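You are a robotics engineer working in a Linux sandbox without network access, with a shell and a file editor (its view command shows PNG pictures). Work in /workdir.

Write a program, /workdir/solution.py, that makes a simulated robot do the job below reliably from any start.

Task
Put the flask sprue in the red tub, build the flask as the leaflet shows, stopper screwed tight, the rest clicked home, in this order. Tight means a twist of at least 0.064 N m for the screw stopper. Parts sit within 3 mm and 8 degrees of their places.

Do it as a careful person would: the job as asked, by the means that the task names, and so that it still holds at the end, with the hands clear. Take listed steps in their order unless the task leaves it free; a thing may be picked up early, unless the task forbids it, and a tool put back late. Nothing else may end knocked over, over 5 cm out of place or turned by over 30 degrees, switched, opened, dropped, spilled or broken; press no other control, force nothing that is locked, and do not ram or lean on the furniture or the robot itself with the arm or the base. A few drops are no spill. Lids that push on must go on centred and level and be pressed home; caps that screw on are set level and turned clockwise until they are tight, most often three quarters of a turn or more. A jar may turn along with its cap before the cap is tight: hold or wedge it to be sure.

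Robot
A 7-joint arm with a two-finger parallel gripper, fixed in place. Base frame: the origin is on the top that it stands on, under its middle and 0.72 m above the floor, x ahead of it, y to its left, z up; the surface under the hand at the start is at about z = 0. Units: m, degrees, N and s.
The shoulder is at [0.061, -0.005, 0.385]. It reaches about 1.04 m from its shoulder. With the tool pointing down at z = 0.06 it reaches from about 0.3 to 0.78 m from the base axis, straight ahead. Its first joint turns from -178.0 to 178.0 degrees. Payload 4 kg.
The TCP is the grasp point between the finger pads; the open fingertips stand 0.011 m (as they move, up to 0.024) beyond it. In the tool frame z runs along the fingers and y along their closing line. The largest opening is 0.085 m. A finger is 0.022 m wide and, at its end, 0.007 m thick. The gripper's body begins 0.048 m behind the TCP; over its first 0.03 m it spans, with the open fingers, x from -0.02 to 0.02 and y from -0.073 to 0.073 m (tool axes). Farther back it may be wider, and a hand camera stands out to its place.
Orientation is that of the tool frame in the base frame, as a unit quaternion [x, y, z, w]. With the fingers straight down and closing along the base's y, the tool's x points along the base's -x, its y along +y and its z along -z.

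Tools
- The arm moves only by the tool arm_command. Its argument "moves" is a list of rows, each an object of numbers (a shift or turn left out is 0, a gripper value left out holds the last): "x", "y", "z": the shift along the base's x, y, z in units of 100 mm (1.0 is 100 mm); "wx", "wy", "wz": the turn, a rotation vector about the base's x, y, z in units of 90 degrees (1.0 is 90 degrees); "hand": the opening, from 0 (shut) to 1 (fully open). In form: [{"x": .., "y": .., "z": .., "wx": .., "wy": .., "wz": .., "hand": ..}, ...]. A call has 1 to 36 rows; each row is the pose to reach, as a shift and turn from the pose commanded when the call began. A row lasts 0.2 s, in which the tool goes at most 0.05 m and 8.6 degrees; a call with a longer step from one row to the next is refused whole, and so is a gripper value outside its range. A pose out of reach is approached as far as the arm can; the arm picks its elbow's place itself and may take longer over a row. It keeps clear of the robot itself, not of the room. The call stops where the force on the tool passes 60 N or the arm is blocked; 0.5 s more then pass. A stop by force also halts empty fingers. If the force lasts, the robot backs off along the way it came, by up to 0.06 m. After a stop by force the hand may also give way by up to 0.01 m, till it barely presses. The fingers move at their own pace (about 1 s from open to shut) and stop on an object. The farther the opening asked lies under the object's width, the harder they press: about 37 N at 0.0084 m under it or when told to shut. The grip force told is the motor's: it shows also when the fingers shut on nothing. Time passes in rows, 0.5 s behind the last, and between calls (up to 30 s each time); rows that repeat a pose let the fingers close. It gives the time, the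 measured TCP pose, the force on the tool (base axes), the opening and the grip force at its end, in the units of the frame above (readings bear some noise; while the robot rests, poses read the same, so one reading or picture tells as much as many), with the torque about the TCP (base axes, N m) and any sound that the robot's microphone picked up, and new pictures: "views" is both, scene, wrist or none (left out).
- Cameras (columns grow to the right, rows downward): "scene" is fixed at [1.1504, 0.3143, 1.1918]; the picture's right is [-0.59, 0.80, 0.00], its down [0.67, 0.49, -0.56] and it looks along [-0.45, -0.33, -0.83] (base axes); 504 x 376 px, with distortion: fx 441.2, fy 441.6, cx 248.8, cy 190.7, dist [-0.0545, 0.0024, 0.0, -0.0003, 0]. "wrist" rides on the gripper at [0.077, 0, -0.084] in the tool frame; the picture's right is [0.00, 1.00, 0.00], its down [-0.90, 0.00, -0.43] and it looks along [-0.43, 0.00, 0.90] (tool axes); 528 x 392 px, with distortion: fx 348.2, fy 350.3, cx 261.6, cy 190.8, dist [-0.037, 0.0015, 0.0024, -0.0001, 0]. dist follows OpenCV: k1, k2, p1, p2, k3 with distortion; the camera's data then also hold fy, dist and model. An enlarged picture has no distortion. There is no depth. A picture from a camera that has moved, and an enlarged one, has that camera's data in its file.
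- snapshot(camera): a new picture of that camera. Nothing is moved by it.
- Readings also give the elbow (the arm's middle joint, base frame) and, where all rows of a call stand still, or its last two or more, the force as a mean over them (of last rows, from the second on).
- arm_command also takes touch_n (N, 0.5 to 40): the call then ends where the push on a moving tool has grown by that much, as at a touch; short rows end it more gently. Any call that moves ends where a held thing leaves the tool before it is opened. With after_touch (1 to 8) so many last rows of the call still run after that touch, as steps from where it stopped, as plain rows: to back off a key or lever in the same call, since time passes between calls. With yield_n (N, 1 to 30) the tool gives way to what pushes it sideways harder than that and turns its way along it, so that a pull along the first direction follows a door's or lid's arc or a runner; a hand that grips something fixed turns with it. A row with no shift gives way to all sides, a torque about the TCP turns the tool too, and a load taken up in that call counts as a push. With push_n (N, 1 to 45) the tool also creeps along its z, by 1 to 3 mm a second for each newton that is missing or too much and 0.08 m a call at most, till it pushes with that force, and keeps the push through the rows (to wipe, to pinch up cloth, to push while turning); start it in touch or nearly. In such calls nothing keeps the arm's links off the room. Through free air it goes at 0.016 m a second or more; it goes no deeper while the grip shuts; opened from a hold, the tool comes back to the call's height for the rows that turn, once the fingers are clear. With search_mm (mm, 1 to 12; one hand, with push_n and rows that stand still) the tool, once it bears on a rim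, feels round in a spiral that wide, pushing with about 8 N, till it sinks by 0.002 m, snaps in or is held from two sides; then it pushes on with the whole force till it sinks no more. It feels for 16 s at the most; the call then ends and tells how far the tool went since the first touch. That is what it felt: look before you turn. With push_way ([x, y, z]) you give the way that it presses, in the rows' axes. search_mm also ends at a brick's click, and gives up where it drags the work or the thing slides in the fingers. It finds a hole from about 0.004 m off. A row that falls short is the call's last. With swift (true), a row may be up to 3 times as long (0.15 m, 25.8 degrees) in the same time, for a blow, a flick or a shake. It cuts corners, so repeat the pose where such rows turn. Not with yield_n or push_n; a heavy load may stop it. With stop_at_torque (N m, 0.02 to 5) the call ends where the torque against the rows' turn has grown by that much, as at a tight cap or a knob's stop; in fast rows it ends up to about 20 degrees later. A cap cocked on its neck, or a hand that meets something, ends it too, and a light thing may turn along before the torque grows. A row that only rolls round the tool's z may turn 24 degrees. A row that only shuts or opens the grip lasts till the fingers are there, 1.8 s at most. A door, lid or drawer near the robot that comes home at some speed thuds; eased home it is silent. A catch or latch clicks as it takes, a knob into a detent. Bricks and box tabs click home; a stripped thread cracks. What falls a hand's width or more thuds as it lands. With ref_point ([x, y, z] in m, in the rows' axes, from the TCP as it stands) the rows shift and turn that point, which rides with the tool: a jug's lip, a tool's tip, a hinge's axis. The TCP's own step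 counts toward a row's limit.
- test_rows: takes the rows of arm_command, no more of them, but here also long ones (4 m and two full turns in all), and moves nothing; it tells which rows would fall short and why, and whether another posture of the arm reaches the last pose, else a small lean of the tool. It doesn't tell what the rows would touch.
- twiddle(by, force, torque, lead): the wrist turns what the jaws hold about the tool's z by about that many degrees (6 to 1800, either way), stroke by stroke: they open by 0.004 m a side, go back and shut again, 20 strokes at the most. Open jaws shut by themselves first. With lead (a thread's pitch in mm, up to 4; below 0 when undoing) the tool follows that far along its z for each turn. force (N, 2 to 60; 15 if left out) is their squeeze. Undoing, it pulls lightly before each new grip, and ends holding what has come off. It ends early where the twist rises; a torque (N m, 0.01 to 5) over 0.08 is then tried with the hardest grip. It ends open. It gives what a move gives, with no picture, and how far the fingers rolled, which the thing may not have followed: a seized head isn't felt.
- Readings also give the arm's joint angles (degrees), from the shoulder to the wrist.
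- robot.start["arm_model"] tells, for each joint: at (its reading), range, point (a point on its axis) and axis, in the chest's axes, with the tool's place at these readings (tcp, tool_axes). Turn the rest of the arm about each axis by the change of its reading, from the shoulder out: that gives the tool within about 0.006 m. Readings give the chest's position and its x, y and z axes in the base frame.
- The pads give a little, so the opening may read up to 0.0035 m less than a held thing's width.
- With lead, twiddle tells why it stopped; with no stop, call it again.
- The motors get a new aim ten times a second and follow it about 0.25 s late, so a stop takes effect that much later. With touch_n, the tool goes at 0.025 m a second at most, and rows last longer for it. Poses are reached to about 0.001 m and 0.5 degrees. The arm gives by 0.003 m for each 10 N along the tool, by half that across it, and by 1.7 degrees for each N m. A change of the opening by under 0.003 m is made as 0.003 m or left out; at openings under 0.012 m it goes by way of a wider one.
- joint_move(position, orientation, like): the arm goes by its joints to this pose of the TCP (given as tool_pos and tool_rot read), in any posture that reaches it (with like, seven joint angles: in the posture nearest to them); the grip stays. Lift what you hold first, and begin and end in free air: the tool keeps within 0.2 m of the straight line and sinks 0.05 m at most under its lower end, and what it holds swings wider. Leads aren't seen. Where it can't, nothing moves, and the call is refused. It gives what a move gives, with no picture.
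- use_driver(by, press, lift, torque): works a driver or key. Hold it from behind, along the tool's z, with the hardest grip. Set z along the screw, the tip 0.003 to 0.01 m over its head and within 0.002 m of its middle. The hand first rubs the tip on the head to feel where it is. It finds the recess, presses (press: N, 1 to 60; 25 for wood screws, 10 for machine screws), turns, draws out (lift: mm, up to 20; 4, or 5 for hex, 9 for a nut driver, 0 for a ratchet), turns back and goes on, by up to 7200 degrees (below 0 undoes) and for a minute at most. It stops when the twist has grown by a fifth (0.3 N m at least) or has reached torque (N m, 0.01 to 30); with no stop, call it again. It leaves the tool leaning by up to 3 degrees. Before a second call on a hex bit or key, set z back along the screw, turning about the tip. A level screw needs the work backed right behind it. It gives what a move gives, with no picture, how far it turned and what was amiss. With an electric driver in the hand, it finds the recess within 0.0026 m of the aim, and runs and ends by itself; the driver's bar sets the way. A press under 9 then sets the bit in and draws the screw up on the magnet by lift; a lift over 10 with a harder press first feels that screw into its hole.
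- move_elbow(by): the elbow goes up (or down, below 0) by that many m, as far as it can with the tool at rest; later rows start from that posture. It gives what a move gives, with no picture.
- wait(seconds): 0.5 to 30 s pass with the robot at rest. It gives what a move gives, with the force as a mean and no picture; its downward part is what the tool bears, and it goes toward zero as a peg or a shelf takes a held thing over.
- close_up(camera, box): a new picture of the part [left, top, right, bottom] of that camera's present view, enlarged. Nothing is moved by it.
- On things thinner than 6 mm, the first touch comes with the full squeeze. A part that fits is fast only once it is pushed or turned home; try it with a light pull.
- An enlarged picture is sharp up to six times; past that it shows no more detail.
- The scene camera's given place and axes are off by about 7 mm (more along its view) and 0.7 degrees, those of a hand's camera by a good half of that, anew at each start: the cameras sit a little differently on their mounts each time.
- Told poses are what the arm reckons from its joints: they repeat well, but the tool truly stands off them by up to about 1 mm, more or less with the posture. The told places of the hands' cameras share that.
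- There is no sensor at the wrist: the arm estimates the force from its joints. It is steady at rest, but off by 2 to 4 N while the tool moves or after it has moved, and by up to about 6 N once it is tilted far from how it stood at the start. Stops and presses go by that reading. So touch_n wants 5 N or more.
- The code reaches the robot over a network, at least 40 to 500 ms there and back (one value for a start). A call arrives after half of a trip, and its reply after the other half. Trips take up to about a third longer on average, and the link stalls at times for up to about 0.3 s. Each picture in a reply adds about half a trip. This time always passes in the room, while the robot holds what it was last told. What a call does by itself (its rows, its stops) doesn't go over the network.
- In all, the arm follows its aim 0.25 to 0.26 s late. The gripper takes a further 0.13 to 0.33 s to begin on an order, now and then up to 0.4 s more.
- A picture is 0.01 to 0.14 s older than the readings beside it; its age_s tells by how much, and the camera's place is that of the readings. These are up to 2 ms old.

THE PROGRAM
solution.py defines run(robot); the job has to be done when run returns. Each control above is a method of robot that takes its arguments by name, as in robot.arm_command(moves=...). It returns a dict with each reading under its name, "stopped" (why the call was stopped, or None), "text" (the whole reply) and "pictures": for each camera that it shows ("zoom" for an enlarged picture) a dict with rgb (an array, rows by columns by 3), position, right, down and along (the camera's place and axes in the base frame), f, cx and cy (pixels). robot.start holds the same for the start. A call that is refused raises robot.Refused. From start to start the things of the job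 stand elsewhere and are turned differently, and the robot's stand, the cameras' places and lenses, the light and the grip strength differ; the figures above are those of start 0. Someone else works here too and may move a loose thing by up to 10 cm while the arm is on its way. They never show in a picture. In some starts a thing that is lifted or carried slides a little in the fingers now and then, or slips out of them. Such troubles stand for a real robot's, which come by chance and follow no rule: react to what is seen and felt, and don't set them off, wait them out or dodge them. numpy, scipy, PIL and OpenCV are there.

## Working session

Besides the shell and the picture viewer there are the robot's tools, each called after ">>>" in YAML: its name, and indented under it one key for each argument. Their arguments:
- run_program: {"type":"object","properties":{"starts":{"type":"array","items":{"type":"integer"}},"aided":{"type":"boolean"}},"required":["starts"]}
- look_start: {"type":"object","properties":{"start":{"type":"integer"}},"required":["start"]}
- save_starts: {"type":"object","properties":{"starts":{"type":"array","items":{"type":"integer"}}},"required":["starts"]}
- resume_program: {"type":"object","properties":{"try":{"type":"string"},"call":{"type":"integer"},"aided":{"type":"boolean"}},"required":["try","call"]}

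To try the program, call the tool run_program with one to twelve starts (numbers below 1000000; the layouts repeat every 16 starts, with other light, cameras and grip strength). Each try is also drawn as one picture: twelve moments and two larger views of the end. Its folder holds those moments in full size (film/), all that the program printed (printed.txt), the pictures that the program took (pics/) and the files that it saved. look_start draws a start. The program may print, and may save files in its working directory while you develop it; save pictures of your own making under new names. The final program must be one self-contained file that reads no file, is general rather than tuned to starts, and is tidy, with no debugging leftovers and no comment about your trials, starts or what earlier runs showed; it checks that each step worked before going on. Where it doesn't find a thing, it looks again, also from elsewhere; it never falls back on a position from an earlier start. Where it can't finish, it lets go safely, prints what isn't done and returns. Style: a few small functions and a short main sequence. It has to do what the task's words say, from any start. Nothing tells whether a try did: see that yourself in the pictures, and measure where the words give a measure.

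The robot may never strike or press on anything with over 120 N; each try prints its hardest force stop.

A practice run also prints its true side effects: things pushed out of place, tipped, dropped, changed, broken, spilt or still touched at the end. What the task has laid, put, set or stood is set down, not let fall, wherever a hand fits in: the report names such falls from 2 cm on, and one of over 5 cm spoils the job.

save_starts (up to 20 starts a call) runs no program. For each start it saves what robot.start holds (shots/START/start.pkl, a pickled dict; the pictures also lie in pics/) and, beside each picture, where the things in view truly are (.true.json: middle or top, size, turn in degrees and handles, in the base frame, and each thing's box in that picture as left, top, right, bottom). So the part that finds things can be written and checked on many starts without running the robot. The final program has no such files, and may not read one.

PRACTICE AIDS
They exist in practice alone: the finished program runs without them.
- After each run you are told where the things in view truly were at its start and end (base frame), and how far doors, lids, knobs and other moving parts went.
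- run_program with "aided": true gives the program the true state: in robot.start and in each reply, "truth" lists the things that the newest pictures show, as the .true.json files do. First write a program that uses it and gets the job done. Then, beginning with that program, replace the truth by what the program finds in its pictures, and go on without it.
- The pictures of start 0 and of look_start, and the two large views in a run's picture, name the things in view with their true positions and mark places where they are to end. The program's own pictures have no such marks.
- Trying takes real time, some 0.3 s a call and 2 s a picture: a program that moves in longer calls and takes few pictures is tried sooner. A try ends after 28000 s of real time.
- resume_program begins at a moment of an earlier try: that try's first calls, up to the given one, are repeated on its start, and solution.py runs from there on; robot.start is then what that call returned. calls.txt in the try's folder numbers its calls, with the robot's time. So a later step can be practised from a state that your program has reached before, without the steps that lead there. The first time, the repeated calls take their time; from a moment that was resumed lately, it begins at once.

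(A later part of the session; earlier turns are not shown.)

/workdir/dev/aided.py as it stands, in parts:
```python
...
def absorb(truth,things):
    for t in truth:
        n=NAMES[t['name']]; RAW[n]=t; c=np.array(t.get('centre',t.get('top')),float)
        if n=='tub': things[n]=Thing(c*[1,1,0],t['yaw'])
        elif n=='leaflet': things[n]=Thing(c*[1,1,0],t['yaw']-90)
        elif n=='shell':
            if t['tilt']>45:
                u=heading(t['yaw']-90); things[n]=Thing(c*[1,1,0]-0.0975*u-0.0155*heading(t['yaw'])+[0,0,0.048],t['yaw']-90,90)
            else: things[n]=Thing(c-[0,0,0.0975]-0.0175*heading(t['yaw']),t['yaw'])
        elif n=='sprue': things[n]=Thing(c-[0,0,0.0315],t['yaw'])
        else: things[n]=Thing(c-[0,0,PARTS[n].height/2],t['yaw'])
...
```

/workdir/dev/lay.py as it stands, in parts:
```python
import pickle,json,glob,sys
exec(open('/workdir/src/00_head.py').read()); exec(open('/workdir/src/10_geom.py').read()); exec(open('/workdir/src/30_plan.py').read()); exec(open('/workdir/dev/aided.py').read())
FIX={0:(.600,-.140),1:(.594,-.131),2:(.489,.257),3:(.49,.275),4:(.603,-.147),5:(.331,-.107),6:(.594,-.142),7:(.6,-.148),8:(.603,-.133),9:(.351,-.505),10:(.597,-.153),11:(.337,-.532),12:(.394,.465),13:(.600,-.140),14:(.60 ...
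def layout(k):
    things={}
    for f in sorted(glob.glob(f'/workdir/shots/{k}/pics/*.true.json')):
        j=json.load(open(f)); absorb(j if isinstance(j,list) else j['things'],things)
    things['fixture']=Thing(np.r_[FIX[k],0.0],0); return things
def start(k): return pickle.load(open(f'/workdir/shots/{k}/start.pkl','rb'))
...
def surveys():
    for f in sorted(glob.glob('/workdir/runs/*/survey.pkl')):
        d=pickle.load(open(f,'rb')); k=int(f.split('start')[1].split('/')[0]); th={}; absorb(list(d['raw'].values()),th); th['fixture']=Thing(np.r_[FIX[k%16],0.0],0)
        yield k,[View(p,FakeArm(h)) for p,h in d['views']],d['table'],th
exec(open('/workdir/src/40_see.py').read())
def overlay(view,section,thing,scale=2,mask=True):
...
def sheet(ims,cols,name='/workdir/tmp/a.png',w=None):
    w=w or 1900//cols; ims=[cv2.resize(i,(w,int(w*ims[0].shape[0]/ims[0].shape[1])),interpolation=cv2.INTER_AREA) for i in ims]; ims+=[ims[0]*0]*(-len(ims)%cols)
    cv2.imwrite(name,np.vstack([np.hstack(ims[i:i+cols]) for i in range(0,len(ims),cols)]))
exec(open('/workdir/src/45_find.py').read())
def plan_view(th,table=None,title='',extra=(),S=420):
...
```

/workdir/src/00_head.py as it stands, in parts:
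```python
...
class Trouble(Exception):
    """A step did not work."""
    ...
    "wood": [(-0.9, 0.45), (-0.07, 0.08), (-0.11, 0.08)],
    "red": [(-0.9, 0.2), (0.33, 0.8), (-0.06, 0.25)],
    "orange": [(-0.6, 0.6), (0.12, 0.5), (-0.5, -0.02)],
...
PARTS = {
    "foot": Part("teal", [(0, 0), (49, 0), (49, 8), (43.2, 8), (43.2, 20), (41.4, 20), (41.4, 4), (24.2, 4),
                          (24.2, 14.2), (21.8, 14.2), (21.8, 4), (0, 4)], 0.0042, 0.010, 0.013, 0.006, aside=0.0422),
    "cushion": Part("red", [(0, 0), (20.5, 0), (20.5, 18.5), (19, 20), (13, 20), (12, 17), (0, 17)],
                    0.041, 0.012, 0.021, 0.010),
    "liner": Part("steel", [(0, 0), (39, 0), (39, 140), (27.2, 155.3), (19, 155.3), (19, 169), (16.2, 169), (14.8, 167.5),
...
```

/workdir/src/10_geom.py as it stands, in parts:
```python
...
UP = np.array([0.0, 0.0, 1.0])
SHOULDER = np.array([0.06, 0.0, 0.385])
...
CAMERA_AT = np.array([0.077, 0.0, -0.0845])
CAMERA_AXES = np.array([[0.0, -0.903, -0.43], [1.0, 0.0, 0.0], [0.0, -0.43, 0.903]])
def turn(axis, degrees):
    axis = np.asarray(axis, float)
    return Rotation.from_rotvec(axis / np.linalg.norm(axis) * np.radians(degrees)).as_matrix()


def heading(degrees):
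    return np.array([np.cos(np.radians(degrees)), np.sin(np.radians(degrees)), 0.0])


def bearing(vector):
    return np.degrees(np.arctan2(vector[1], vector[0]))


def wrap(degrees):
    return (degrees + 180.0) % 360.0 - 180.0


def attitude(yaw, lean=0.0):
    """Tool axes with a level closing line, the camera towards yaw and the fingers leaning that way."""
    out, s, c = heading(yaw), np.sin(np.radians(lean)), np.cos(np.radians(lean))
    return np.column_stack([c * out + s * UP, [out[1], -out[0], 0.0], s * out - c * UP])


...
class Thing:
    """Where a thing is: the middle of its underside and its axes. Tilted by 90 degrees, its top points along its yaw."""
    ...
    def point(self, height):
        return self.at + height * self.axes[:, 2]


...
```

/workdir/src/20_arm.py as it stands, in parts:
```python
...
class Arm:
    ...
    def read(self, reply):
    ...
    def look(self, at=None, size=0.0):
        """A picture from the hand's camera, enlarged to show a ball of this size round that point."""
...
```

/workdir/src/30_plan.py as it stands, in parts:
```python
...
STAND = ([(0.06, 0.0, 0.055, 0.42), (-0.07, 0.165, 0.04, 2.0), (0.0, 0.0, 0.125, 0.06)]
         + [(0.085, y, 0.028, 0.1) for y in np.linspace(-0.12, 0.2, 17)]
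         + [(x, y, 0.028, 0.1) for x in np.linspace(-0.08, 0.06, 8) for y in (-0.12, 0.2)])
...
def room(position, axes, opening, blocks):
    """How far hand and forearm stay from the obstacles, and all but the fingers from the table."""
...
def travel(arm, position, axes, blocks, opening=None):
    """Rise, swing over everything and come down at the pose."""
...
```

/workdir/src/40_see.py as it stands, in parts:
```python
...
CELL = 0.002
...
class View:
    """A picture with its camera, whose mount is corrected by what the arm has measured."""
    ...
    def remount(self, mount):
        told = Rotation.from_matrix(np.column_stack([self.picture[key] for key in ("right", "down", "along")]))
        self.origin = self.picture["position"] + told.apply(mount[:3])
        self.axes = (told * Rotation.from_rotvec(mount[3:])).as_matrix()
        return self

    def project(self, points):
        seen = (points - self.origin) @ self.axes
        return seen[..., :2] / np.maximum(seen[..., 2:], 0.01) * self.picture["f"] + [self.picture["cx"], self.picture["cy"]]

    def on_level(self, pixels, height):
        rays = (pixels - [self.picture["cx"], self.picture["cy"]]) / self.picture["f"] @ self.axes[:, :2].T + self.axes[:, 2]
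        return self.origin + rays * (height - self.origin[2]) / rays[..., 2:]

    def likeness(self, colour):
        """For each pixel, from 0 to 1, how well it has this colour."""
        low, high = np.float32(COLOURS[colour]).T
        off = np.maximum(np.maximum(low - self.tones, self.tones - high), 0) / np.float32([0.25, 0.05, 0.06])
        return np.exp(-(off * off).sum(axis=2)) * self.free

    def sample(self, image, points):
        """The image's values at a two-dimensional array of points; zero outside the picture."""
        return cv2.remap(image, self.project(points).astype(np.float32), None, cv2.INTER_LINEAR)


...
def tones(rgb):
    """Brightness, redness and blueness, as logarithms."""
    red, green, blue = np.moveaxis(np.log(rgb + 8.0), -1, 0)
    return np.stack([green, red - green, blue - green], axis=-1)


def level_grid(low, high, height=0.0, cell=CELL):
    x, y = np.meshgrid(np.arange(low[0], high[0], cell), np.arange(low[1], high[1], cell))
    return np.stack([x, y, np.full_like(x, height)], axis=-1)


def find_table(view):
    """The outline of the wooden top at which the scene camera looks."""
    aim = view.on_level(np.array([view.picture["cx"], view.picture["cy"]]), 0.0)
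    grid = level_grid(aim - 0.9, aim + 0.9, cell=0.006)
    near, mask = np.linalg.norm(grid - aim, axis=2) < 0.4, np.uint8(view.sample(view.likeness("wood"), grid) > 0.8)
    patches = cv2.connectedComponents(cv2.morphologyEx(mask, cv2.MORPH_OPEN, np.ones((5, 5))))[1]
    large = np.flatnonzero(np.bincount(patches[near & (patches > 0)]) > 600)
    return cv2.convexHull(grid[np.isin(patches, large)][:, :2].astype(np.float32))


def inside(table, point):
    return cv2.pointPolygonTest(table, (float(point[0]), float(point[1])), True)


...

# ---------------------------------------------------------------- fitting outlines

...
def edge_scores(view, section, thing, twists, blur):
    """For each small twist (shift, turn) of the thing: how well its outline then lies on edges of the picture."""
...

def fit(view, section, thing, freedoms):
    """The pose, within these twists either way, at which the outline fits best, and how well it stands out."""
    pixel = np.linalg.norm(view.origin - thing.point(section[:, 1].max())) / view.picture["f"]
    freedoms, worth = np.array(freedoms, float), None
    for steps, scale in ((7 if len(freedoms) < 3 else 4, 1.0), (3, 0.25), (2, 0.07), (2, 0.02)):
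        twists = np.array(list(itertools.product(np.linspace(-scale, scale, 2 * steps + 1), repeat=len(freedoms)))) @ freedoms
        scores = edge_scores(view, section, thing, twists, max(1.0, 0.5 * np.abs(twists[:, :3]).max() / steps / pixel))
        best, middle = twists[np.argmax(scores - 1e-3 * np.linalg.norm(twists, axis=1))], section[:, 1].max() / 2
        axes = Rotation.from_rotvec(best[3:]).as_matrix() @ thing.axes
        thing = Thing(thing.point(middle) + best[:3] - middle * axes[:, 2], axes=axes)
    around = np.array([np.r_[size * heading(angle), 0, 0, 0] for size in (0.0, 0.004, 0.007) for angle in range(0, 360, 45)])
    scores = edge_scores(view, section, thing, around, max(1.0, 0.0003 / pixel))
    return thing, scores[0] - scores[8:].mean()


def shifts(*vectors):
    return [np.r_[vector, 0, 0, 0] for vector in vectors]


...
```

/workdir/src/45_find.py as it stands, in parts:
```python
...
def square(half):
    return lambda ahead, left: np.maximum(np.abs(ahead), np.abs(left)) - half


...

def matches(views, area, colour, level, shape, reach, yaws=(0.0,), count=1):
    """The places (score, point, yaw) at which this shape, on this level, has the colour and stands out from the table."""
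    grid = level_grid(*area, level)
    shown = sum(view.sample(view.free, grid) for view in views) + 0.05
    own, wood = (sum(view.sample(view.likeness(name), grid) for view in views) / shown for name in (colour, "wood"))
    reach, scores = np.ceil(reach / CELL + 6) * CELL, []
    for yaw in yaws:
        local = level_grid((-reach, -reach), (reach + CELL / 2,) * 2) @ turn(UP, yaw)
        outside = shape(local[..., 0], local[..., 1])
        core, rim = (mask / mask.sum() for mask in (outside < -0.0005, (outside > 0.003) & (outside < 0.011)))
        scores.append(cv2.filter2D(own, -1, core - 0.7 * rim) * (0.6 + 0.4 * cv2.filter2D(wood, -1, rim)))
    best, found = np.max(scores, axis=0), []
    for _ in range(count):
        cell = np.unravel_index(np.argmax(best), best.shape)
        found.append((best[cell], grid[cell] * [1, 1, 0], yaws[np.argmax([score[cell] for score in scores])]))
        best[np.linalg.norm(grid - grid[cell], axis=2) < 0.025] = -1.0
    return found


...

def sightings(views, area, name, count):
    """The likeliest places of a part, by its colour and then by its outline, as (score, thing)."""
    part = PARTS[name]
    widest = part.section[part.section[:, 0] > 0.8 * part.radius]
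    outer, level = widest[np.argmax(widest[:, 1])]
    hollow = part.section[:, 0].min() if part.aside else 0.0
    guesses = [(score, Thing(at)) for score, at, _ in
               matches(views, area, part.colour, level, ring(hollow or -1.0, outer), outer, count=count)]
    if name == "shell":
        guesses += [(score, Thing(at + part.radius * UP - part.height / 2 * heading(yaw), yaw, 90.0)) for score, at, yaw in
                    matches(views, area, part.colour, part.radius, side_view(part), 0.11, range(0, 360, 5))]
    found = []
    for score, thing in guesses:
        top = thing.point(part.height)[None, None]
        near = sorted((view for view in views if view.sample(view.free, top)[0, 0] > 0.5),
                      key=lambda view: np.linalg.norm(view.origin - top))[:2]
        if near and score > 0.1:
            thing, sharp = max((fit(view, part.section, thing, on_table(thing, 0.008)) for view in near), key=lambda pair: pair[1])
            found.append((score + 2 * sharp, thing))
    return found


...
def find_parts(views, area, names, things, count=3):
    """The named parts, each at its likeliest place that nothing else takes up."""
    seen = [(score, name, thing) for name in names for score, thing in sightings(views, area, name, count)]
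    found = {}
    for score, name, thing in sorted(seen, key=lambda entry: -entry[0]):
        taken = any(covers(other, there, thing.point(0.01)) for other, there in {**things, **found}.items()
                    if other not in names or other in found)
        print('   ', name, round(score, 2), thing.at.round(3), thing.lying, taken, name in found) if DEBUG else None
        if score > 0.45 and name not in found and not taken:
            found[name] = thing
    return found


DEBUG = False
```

View /workdir/tmp/a.png

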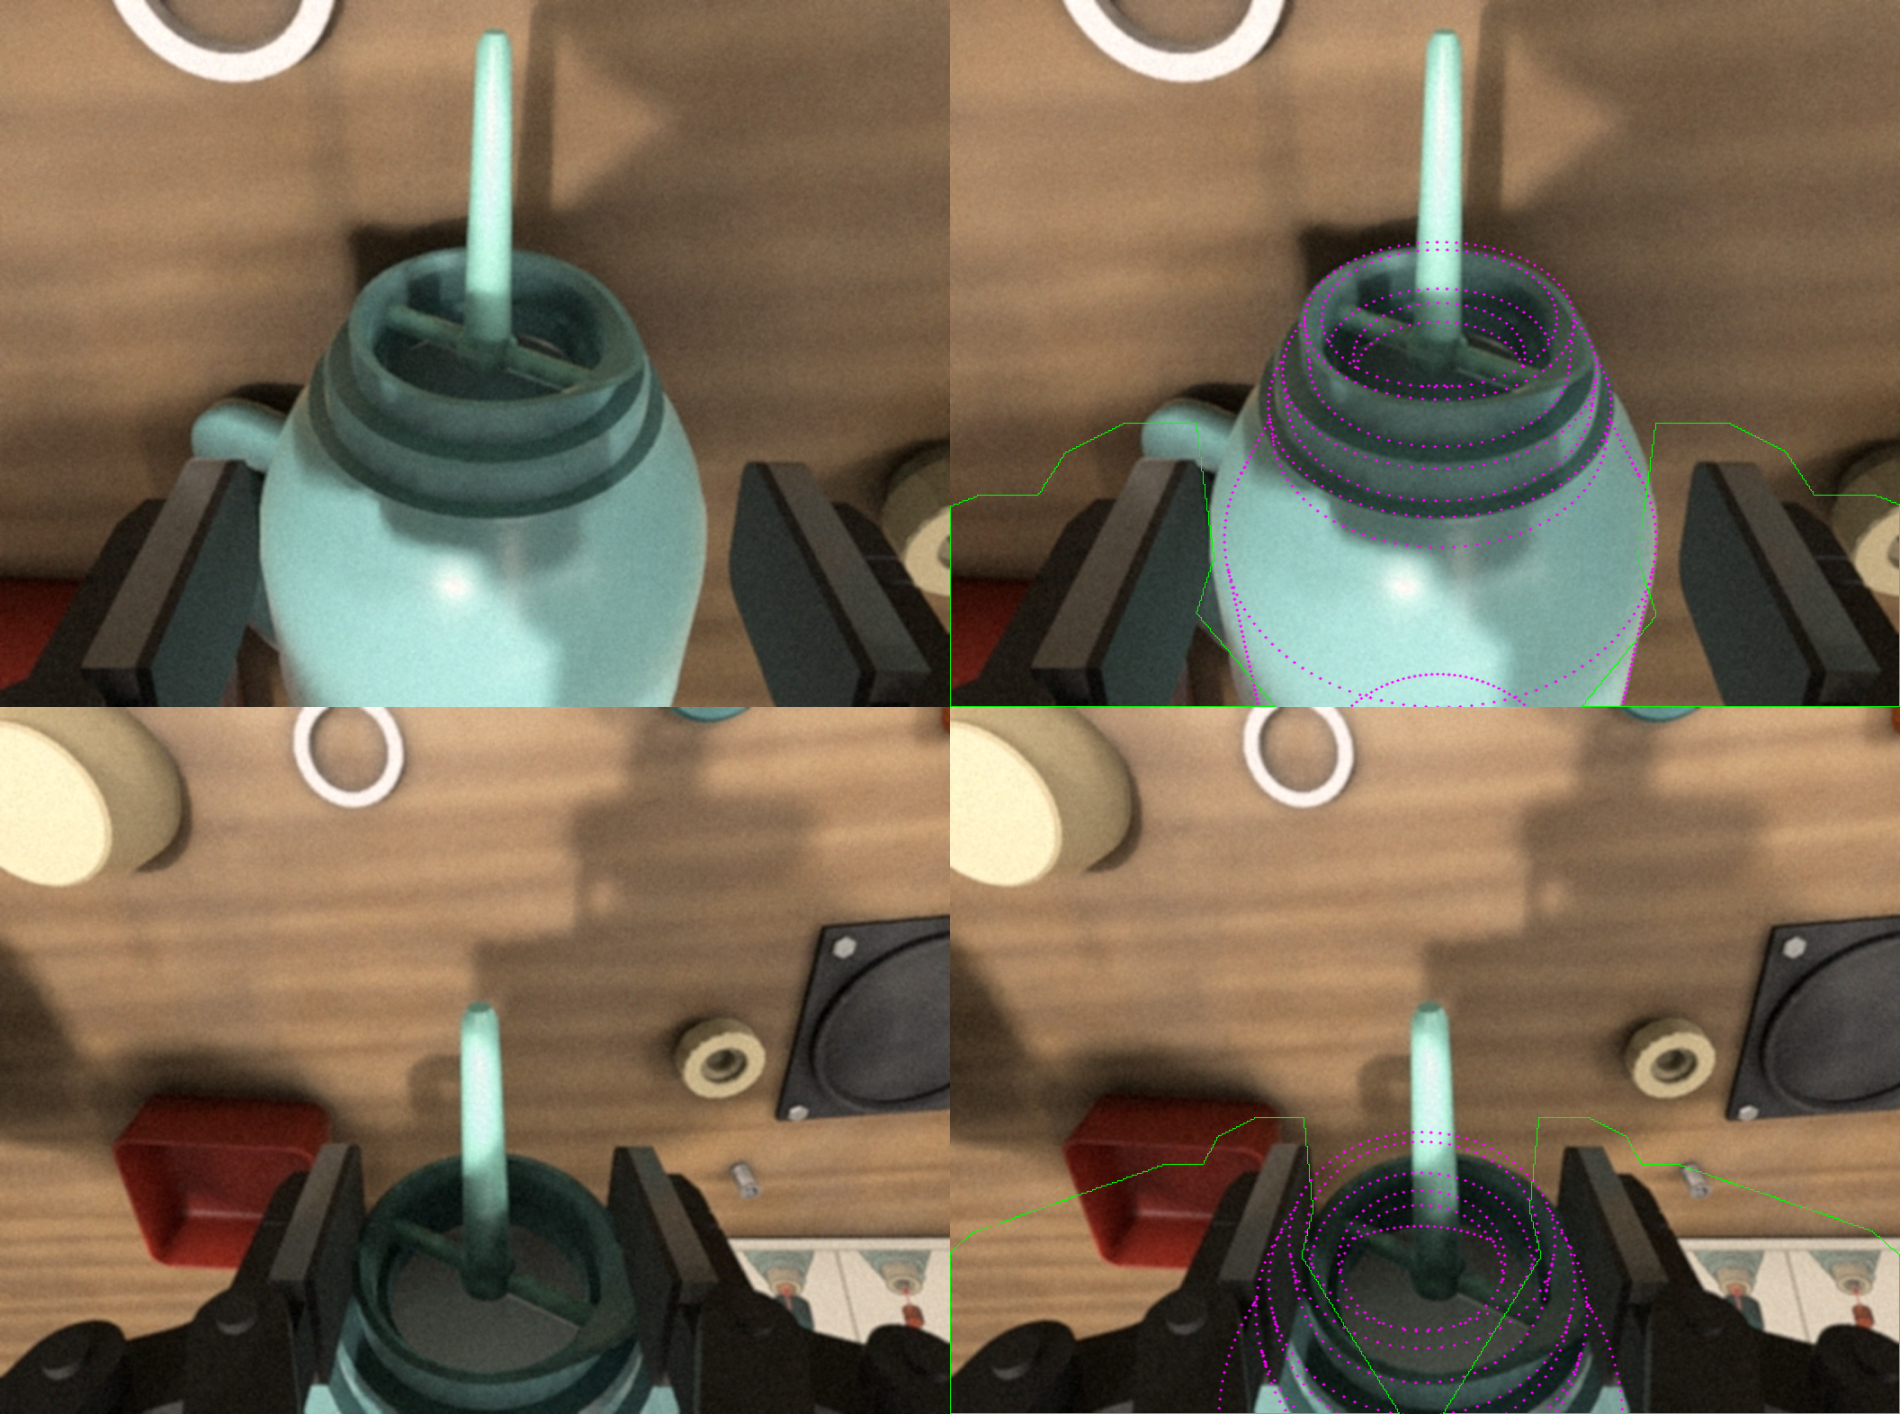

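```bash
cd /workdir && python - <<'E'
s=open('src/40_see.py').read()
s=s.replace('''    near, mask = np.linalg.norm(grid - aim, axis=2) < 0.4, np.uint8(view.sample(view.likeness("wood"), grid) > 0.8)
''','''    near = np.linalg.norm(grid - aim, axis=2) < 0.4
    mask = np.uint8(view.sample(view.likeness("wood") * (view.tones[..., 0] > -0.4), grid) > 0.8)
''')
a=s.index('def inside'); b=s.index('# ---------------------------------------------------------------- fitting')
s=s[:a]+'''def inside(polygon, point):
    return cv2.pointPolygonTest(polygon, (float(point[0]), float(point[1])), True)


def stations(table):
    """Poses high over the table; each next one shows the most of what the earlier ones showed least."""
    cells = np.array([cell for cell in level_grid((-1, -1), (1, 1), cell=0.04).reshape(-1, 3)
                      if inside(table, cell) > -0.06 and 0.13 < np.linalg.norm(cell) < 1.05])
    poses = [(SHOULDER * [1, 1, 0] + out * heading(swing) + 0.42 * UP, attitude(swing, lean))
             for out, lean in ((0.29, 0), (0.39, 15), (0.5, 20), (0.61, 20), (0.72, 25)) for swing in range(-150, 151, 6)]
    poses = [(at, axes) for at, axes in poses if room(at, axes, 0.085, np.array(STAND)) > 0.035
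             and min(inside(table, at + axes @ [0.09, side, -0.09]) for side in (-0.05, 0.05)) > 0.0]
    seen = np.array([(cells - at - axes @ CAMERA_AT) @ axes @ CAMERA_AXES for at, axes in poses])
    across, down = np.abs(seen[..., 0] / seen[..., 2]), seen[..., 1] / seen[..., 2]
    shown = (across < 0.65) & (down > -0.5) & (down < np.where(across < 0.3, 0.5, 0.12))
    wanted = np.ones(len(cells))
    while True:
        best = np.argmax(shown @ wanted)
        wanted[shown[best]] *= 0.25
        shown[[np.linalg.norm(at - poses[best][0]) < 0.07 for at, _ in poses]] = False
        yield poses[best]


'''+s[b:]
a=s.index('def fit('); b=s.index('def shifts')
s=s[:a]+'''def fit(views, section, thing, freedoms):
    """The pose, within these twists either way, at which the outline fits best, and how well it stands out."""
    pixel = np.linalg.norm(views[0].origin - thing.point(section[:, 1].max())) / views[0].picture["f"]
    freedoms, middle = np.array(freedoms, float), section[:, 1].max() / 2

    def scores(twists, blur):
        return np.mean([edge_scores(view, section, thing, twists, max(1.0, blur / pixel)) for view in views], axis=0)

    for steps, scale in ((7 if len(freedoms) < 3 else 4, 1.0), (3, 0.25), (2, 0.07), (2, 0.02)):
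        twists = np.array(list(itertools.product(np.linspace(-scale, scale, 2 * steps + 1), repeat=len(freedoms)))) @ freedoms
        best = twists[np.argmax(scores(twists, 0.5 * np.abs(twists[:, :3]).max() / steps) - 1e-3 * np.linalg.norm(twists, axis=1))]
        axes = Rotation.from_rotvec(best[3:]).as_matrix() @ thing.axes
        thing = Thing(thing.point(middle) + best[:3] - middle * axes[:, 2], axes=axes)
    around = scores(np.array(shifts(*(size * heading(angle) for size in (0.0, 0.004, 0.007) for angle in range(0, 360, 45)))), 0.0003)
    return thing, around[0] - around[8:].mean()


'''+s[b:]
open('src/40_see.py','w').write(s)

s=open('src/45_find.py').read()
a=s.index('def matches'); b=s.index('def sightings')
s=s[:a]+'''def matches(views, area, colour, level, shape, reach, yaws=(0.0,), count=1, margin=0.12):
    """The places (score, point, yaw) in the area where this shape, on this level, has the colour and stands out from the table."""
    corners = area.reshape(-1, 2)
    grid = level_grid(corners.min(axis=0) - 0.2, corners.max(axis=0) + 0.2, level)
    weights = [((view.origin[2] - level) / np.linalg.norm(view.origin - grid, axis=2)) ** 8 for view in views]
    shown = sum(weight * view.sample(view.free, grid) for view, weight in zip(views, weights)) + 0.002
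    own, wood = (sum(weight * view.sample(view.likeness(name), grid) for view, weight in zip(views, weights)) / shown
                 for name in (colour, "wood"))
    reach, scores = np.ceil(reach / CELL + 6) * CELL, []
    for yaw in yaws:
        local = level_grid((-reach, -reach), (reach + CELL / 2,) * 2) @ turn(UP, yaw)
        outside = shape(local[..., 0], local[..., 1])
        core, rim = (mask / mask.sum() for mask in (outside < -0.0005, (outside > 0.003) & (outside < 0.011)))
        scores.append(cv2.filter2D(own, -1, core - 0.7 * rim) * (0.6 + 0.4 * cv2.filter2D(wood, -1, rim)))
    best, found = np.max(scores, axis=0), []
    while len(found) < count and best.max() > 0.1:
        cell = np.unravel_index(np.argmax(best), best.shape)
        if inside(area, grid[cell]) > -margin:
            found.append((best[cell], grid[cell] * [1, 1, 0], yaws[np.argmax([score[cell] for score in scores])]))
        best[np.linalg.norm(grid - grid[cell], axis=2) < 0.025] = -1.0
    return found


FITTINGS = {
    "fixture": dict(colour="black", level=0.006, shape=square(0.065), reach=0.093, yaws=range(0, 90, 3)),
    "tub": dict(colour="red", level=0.03, shape=square(0.056), reach=0.08, yaws=range(0, 90, 5)),
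    "leaflet": dict(colour="paper", level=0.004, shape=leaflet_foot, reach=0.215, yaws=range(0, 360, 3), margin=-0.06),
}


def find_fittings(views, area, names):
    """The fixture, the tub and the leaflet, as far as the pictures show them."""
    return {name: Thing(at, yaw) for name in names for score, at, yaw in matches(views, area, **FITTINGS[name]) if score > 0.3}


'''+s[b:]
s=s.replace('''        if near and score > 0.1:
            thing, sharp = max((fit(view, part.section''','''        if near:
            thing, sharp = max((fit([view], part.section''')
s=s.replace('''        print('   ', name, round(score, 2), thing.at.round(3), thing.lying, taken, name in found) if DEBUG else None
''','').replace('\n\nDEBUG = False\n','')
s+='''

# ---------------------------------------------------------------- calibration

def bolts(x, y, yaw):
    return np.array([[x, y, 0.0102] + 0.0752 * heading(yaw + corner) for corner in (45, 135, 225, 315)])


def bright_spots(view):
    """The middles of the bright spots that are as large and as round as a bolt's head."""
    grey, scale = cv2.GaussianBlur(view.rgb.min(axis=2), (0, 0), 0.7), view.picture["f"] / view.origin[2]
    window = np.ones((int(0.016 * scale) | 1,) * 2)
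    top, ground = cv2.dilate(grey, window), cv2.morphologyEx(grey, cv2.MORPH_OPEN, window)
    _, _, boxes, middles = cv2.connectedComponentsWithStats(np.uint8((grey > (top + ground) / 2) & (top > 1.5 * ground + 10)))
    return [middle for (_, _, wide, high, size), middle in zip(boxes, middles)
            if 25e-6 < size / scale ** 2 < 130e-6 and max(wide, high) < 1.5 * min(wide, high) and size > 0.55 * wide * high]


def calibrate(arm, fixture):
    """Measure the fixture and the camera's mount together, from the four bolts as seen from five poses."""
    seen, swing = [], bearing(fixture.at - SHOULDER)
    for aside, height, yaw in ((0.06, 0.31, -90), (0, 0.2, -90), (0, 0.2, 0), (0, 0.2, 90), (-0.06, 0.31, 90)):
        travel(arm, fixture.at + aside * heading(swing + 90) + height * UP, attitude(swing + yaw), np.array(STAND[:2]))
        view = arm.look(fixture.at, 0.19)
        seen += [(view, number, spot) for spot in bright_spots(view)
                 for number, bolt in enumerate(bolts(*fixture.at[:2], fixture.yaw))
                 if np.linalg.norm(view.on_level(spot, bolt[2]) - bolt) < 0.02]

    def misses(guess):
        pixels = [view.remount(guess[3:]).project(bolts(*guess[:3])[number]) - spot for view, number, spot in seen]
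        return np.r_[np.ravel(pixels), guess[3:6] / 0.013, guess[6:] / 0.023]

    guess = np.r_[fixture.at[:2], fixture.yaw, arm.mount]
    for loss in ("soft_l1", "cauchy"):
        guess = least_squares(misses, guess, x_scale=[1e-3, 1e-3, 0.1] + [1e-3] * 6, loss=loss).x
    if (np.abs(misses(guess)[:-6].reshape(-1, 2)).max(axis=1, initial=0) < 1.5).sum() < 9:
        raise Trouble("the fixture's bolts were not seen")
    arm.mount = guess[3:]
    return Thing(np.r_[guess[:2], 0.0], guess[2])
'''
open('src/45_find.py','w').write(s)
s=open('dev/aided.py').read()
s=s.replace("things[n]=Thing(c*[1,1,0],t['yaw']-90)","things[n]=Thing(c*[1,1,0]+0.097*heading(t['yaw']-90),t['yaw']-90)")
open('dev/aided.py','w').write(s)
E
cat > tmp/t.py <<'E'
exec(open('/workdir/dev/lay.py').read())
import time
ims=[]
for k in range(16):
    tb=find_table(View(start(k)['pictures']['scene'])); g=stations(tb)
    ims.append(plan_view(layout(k),tb,str(k),[next(g)[0] for _ in range(8)]))
sheet(ims,8,w=240)
for k,views,_,th in surveys():
    tb=find_table(View(pickle.load(open(glob.glob(f'/workdir/runs/*start{k}/survey.pkl')[0],'rb'))['scene']))
    t=time.time(); f=find_fittings(views,tb,FITTINGS); t1=time.time()-t
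    out=[f"{n} {np.linalg.norm((f[n].at-th[n].at)[:2])*1e3:.0f}mm/{wrap(f[n].yaw-th[n].yaw):.0f}" if n in f else n+' MISSING' for n in FITTINGS]
    p=find_parts(views,tb,list(PARTS),f)
    err={n:np.linalg.norm((p[n].point(PARTS[n].tip)-th[n].point(PARTS[n].tip))[:2])*1e3 if n in p else 999 for n in PARTS}
    print(k,out,round(t1),round(time.time()-t),'med %.0f'%np.median(list(err.values())),{n:round(e) for n,e in err.items() if e>np.median(list(err.values()))+7})
E
python tmp/t.py
```

```text
16 ['fixture 7mm/87', 'tub 18mm/90', 'leaflet 7mm/-1'] 6 21 med 7 {}
17 ['fixture 5mm/87', 'tub 2mm/179', 'leaflet 4mm/0'] 7 23 med 7 {}
20 ['fixture 12mm/3', 'tub 15mm/-93', 'leaflet 8mm/0'] 6 20 med 6 {}
21 ['fixture 19mm/3', 'tub 1mm/178', 'leaflet 56mm/0'] 8 27 med 1 {}
22 ['fixture 6mm/3', 'tub 4mm/179', 'leaflet 2mm/1'] 7 23 med 4 {}
23 ['fixture 6mm/87', 'tub 3mm/-180', 'leaflet 4mm/-1'] 8 26 med 4 {}
24 ['fixture 7mm/3', 'tub 14mm/-170', 'leaflet 209mm/-79'] 5 20 med 3 {'stopper': 362, 'spring': 344}
25 ['fixture 32mm/45', 'tub MISSING', 'leaflet 9mm/-1'] 7 22 med 9 {}
26 ['fixture 12mm/3', 'tub 23mm/-178', 'leaflet 3mm/1'] 5 19 med 5 {}
27 ['fixture 12mm/45', 'tub 13mm/-89', 'leaflet 4mm/1'] 6 19 med 5 {}
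28 ['fixture 10mm/45', 'tub 1mm/-89', 'leaflet 0mm/1'] 8 27 med 2 {}
29 ['fixture 5mm/3', 'tub 11mm/-180', 'leaflet 215mm/-89'] 5 18 med 6 {'collar': 324, 'gasket': 999, 'stopper': 999, 'button': 999}
```

```bash
cd /workdir && cat > tmp/t.py <<'E'
exec(open('/workdir/dev/lay.py').read())
ims=[]
for k,views,_,th in surveys():
    if k not in (24,25,29,21): continue
    tb=find_table(View(pickle.load(open(glob.glob(f'/workdir/runs/*start{k}/survey.pkl')[0],'rb'))['scene']))
    grid=level_grid((-0.1,-0.9),(1.1,0.3),0.004)
    W=[((v.origin[2])/np.linalg.norm(v.origin-grid,axis=2))**8 for v in views]
    sh=sum(w*v.sample(v.free,grid) for v,w in zip(views,W))+0.002
    rgb=sum((w*v.sample(v.free,grid))[...,None]*v.sample(v.rgb,grid) for v,w in zip(views,W))/sh[...,None]
    im=np.ascontiguousarray(rgb[:,:,::-1].astype('u1'))
    cv2.polylines(im,[((tb.reshape(-1,2)-[-0.1,-0.9])/CELL).astype(np.int32)],True,(0,255,0))
    pap=sum(w*v.sample(v.likeness('paper'),grid) for v,w in zip(views,W))/sh
    red=sum(w*v.sample(v.likeness('red'),grid) for v,w in zip(views,W))/sh
    ims+=[im[::-1],(np.dstack([pap,pap,np.maximum(pap,red)])*255).astype('u1')[::-1]]
    print(k,matches(views,tb,count=3,**FITTINGS['leaflet']),matches(views,tb,**FITTINGS['tub']),th['leaflet'].at,th['tub'].at)
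sheet(ims,4,'/workdir/tmp/b.png')
E
python tmp/t.py
```

```text
21 [(np.float64(0.6705585660902317), array([0.44999915, 0.05475509, 0.        ]), 273), (np.float64(0.6272018941476307), array([0.47599921, 0.05675507, 0.        ]), 273), (np.float64(0.5698439202403214), array([0.50199926, 0.05875504, 0.        ]), 273)] [(np.float64(0.6731320902688653), array([ 0.71599969, -0.09524298,  0.        ]), 0)] [0.39407659 0.05313294 0.        ] [ 0.717 -0.096  0.   ]
24 [(np.float64(0.3972413376286526), array([ 0.67241912, -0.23013318,  0.        ]), 6), (np.float64(0.36836112916192154), array([ 0.67041912, -0.20413351,  0.        ]), 6), (np.float64(0.3301866449674035), array([ 0.66841912, -0.17813385,  0.        ]), 6)] [(np.float64(0.4054201764358406), array([ 0.22041904, -0.19813359,  0.        ]), 0)] [ 0.47745411 -0.30536911  0.        ] [ 0.21  -0.207  0.   ]
25 [(np.float64(0.7659719274501895), array([ 0.17746916, -0.63324058,  0.        ]), 45), (np.float64(0.7012394984828522), array([ 0.1954692 , -0.65124035,  0.        ]), 45), (np.float64(0.6822768500472929), array([ 0.21346924, -0.66924012,  0.        ]), 45)] [(np.float64(0.2957131713963032), array([ 0.01946884, -0.27524519,  0.        ]), 30)] [ 0.17638186 -0.62422404  0.        ] [ 0.014 -0.283  0.   ]
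29 [(np.float64(0.41159346915181577), array([ 0.79842354, -0.25725365,  0.        ]), 3), (np.float64(0.3668401262963799), array([ 0.79642354, -0.23125398,  0.        ]), 3), (np.float64(0.3655277624417301), array([ 0.82042354, -0.26925349,  0.        ]), 90)] [(np.float64(0.47118357158370017), array([ 0.24042344, -0.18925452,  0.        ]), 0)] [ 0.58461475 -0.27805909  0.        ] [ 0.231 -0.195  0.   ]
```

View /workdir/tmp/a.png

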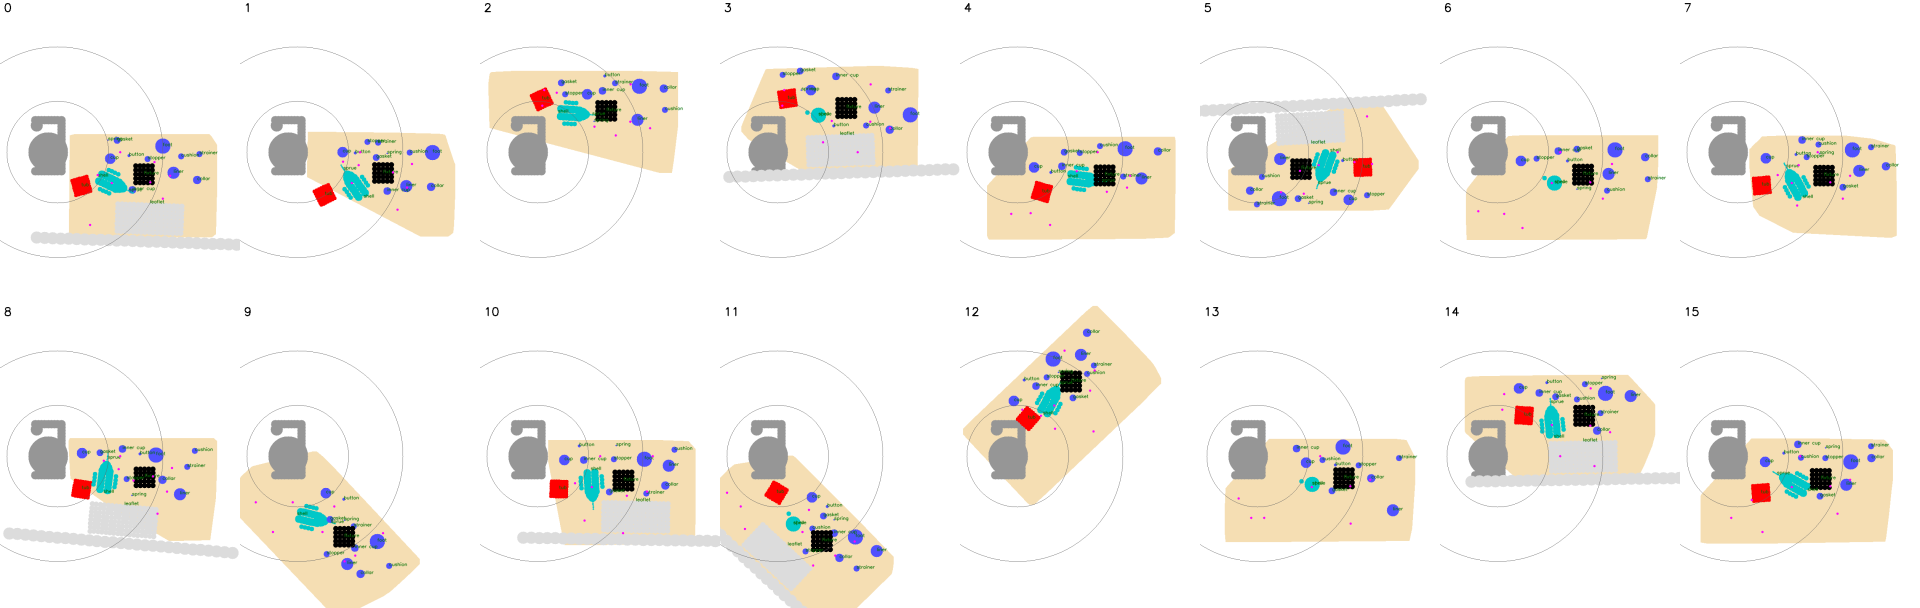

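View /workdir/tmp/b.png

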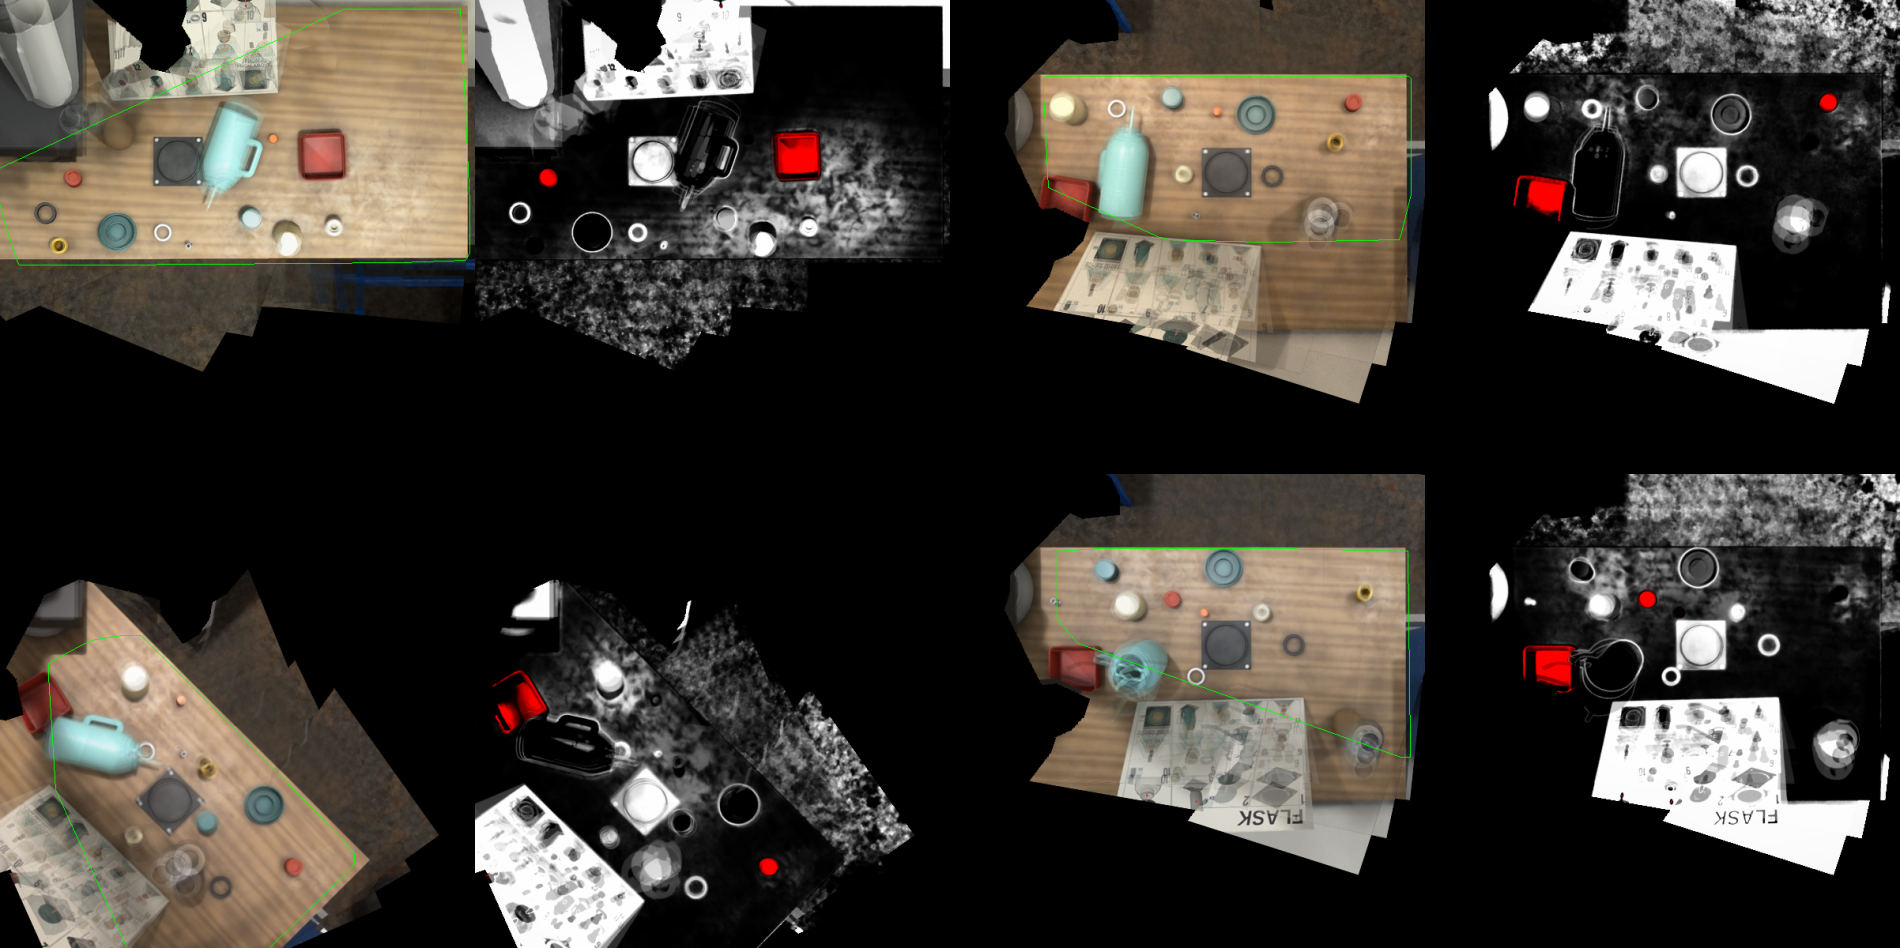

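```bash
cd /workdir && python - <<'E'
s=open('src/40_see.py').read()
a=s.index('def find_table'); b=s.index('# ---------------------------------------------------------------- fitting')
s=s[:a]+'''def inside(polygon, point):
    return cv2.pointPolygonTest(polygon, (float(point[0]), float(point[1])), True)


def find_table(views):
    """The outline of the wooden top at which the first view looks, as far as the views show it."""
    aim = views[0].on_level(np.array([views[0].picture["cx"], views[0].picture["cy"]]), 0.0)
    grid = level_grid(aim - 1.0, aim + 1.0, cell=0.006)
    wood = np.max([view.sample(view.likeness("wood") * (view.tones[..., 0] > -0.35), grid) for view in views], axis=0)
    patches = cv2.connectedComponents(cv2.morphologyEx(np.uint8(wood > 0.8), cv2.MORPH_OPEN, np.ones((5, 5))))[1]
    large = np.flatnonzero(np.bincount(patches[(np.linalg.norm(grid - aim, axis=2) < 0.4) & (patches > 0)]) > 600)
    return cv2.convexHull(grid[np.isin(patches, large)][:, :2].astype(np.float32))


def next_station(table, views):
    """The pose high over the table that shows the most of what these views show least."""
    cells = np.array([cell for cell in level_grid((-1, -1), (1, 1), cell=0.04).reshape(-1, 3)
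                      if inside(table, cell) > -0.04 and 0.15 < np.linalg.norm(cell) < 1.05])

    def shows(origin, axes):
        seen = (cells - origin) @ axes
        across, down = np.abs(seen[:, 0] / seen[:, 2]), seen[:, 1] / seen[:, 2]
        return (across < 0.65) & (down > -0.5) & (down < np.where(across < 0.3, 0.5, 0.12))

    wanted = 0.25 ** sum(shows(view.origin, view.axes).astype(int) for view in views) * np.ones(len(cells))
    poses = [(SHOULDER * [1, 1, 0] + out * heading(swing) + 0.42 * UP, attitude(swing, lean))
             for out, lean in ((0.29, 0), (0.39, 15), (0.5, 20), (0.61, 20), (0.72, 25)) for swing in range(-150, 151, 6)]
    poses = [(at, axes) for at, axes in poses if room(at, axes, 0.085, np.array(STAND)) > 0.035
             and min(inside(table, at + axes @ [0.09, side, -0.09]) for side in (-0.05, 0.05)) > 0.02
             and all(np.linalg.norm(at + axes @ CAMERA_AT - view.origin) > 0.07 for view in views)]
    return max(poses, key=lambda pose: wanted @ shows(pose[0] + pose[1] @ CAMERA_AT, pose[1] @ CAMERA_AXES))


'''+s[b:]
open('src/40_see.py','w').write(s)
s=open('src/00_head.py').read()
s=s.replace('"red": [(-0.9, 0.2), (0.33, 0.8)','"red": [(-1.6, 0.2), (0.33, 0.9)')
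open('src/00_head.py','w').write(s)
E
cat > tmp/t.py <<'E'
exec(open('/workdir/dev/lay.py').read())
import time
ims=[]
for k,views,_,th in surveys():
    tb=find_table([View(pickle.load(open(glob.glob(f'/workdir/runs/*start{k}/survey.pkl')[0],'rb'))['scene'])]+views)
    ims.append(plan_view(th,tb,str(k),[next_station(tb,views)[0]]))
    t=time.time(); f=find_fittings(views,tb,FITTINGS); t1=time.time()-t
    out=[f"{n} {np.linalg.norm((f[n].at-th[n].at)[:2])*1e3:.0f}mm/{wrap(f[n].yaw-th[n].yaw):.0f}" if n in f else n+' MISSING' for n in FITTINGS]
    print(k,out,round(t1))
sheet(ims,6,w=300)
E
python tmp/t.py
```

```text
16 ['fixture 7mm/87', 'tub 4mm/90', 'leaflet 7mm/-1'] 8
17 ['fixture 5mm/87', 'tub 5mm/179', 'leaflet 4mm/0'] 8
20 ['fixture 12mm/3', 'tub 11mm/-93', 'leaflet 8mm/0'] 7
21 ['fixture 19mm/3', 'tub 1mm/178', 'leaflet 0mm/0'] 10
22 ['fixture 6mm/3', 'tub 5mm/179', 'leaflet 2mm/1'] 8
23 ['fixture 6mm/87', 'tub 4mm/-180', 'leaflet 4mm/-1'] 8
24 ['fixture 7mm/3', 'tub 14mm/-170', 'leaflet 25mm/-1'] 7
25 ['fixture 32mm/45', 'tub 15mm/174', 'leaflet 9mm/-1'] 9
26 ['fixture 12mm/3', 'tub 20mm/-178', 'leaflet 3mm/1'] 8
27 ['fixture 12mm/45', 'tub 6mm/-89', 'leaflet 4mm/1'] 11
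28 ['fixture 10mm/45', 'tub 1mm/-89', 'leaflet 0mm/1'] 11
29 ['fixture 5mm/3', 'tub 11mm/-180', 'leaflet 9mm/-2'] 6
```

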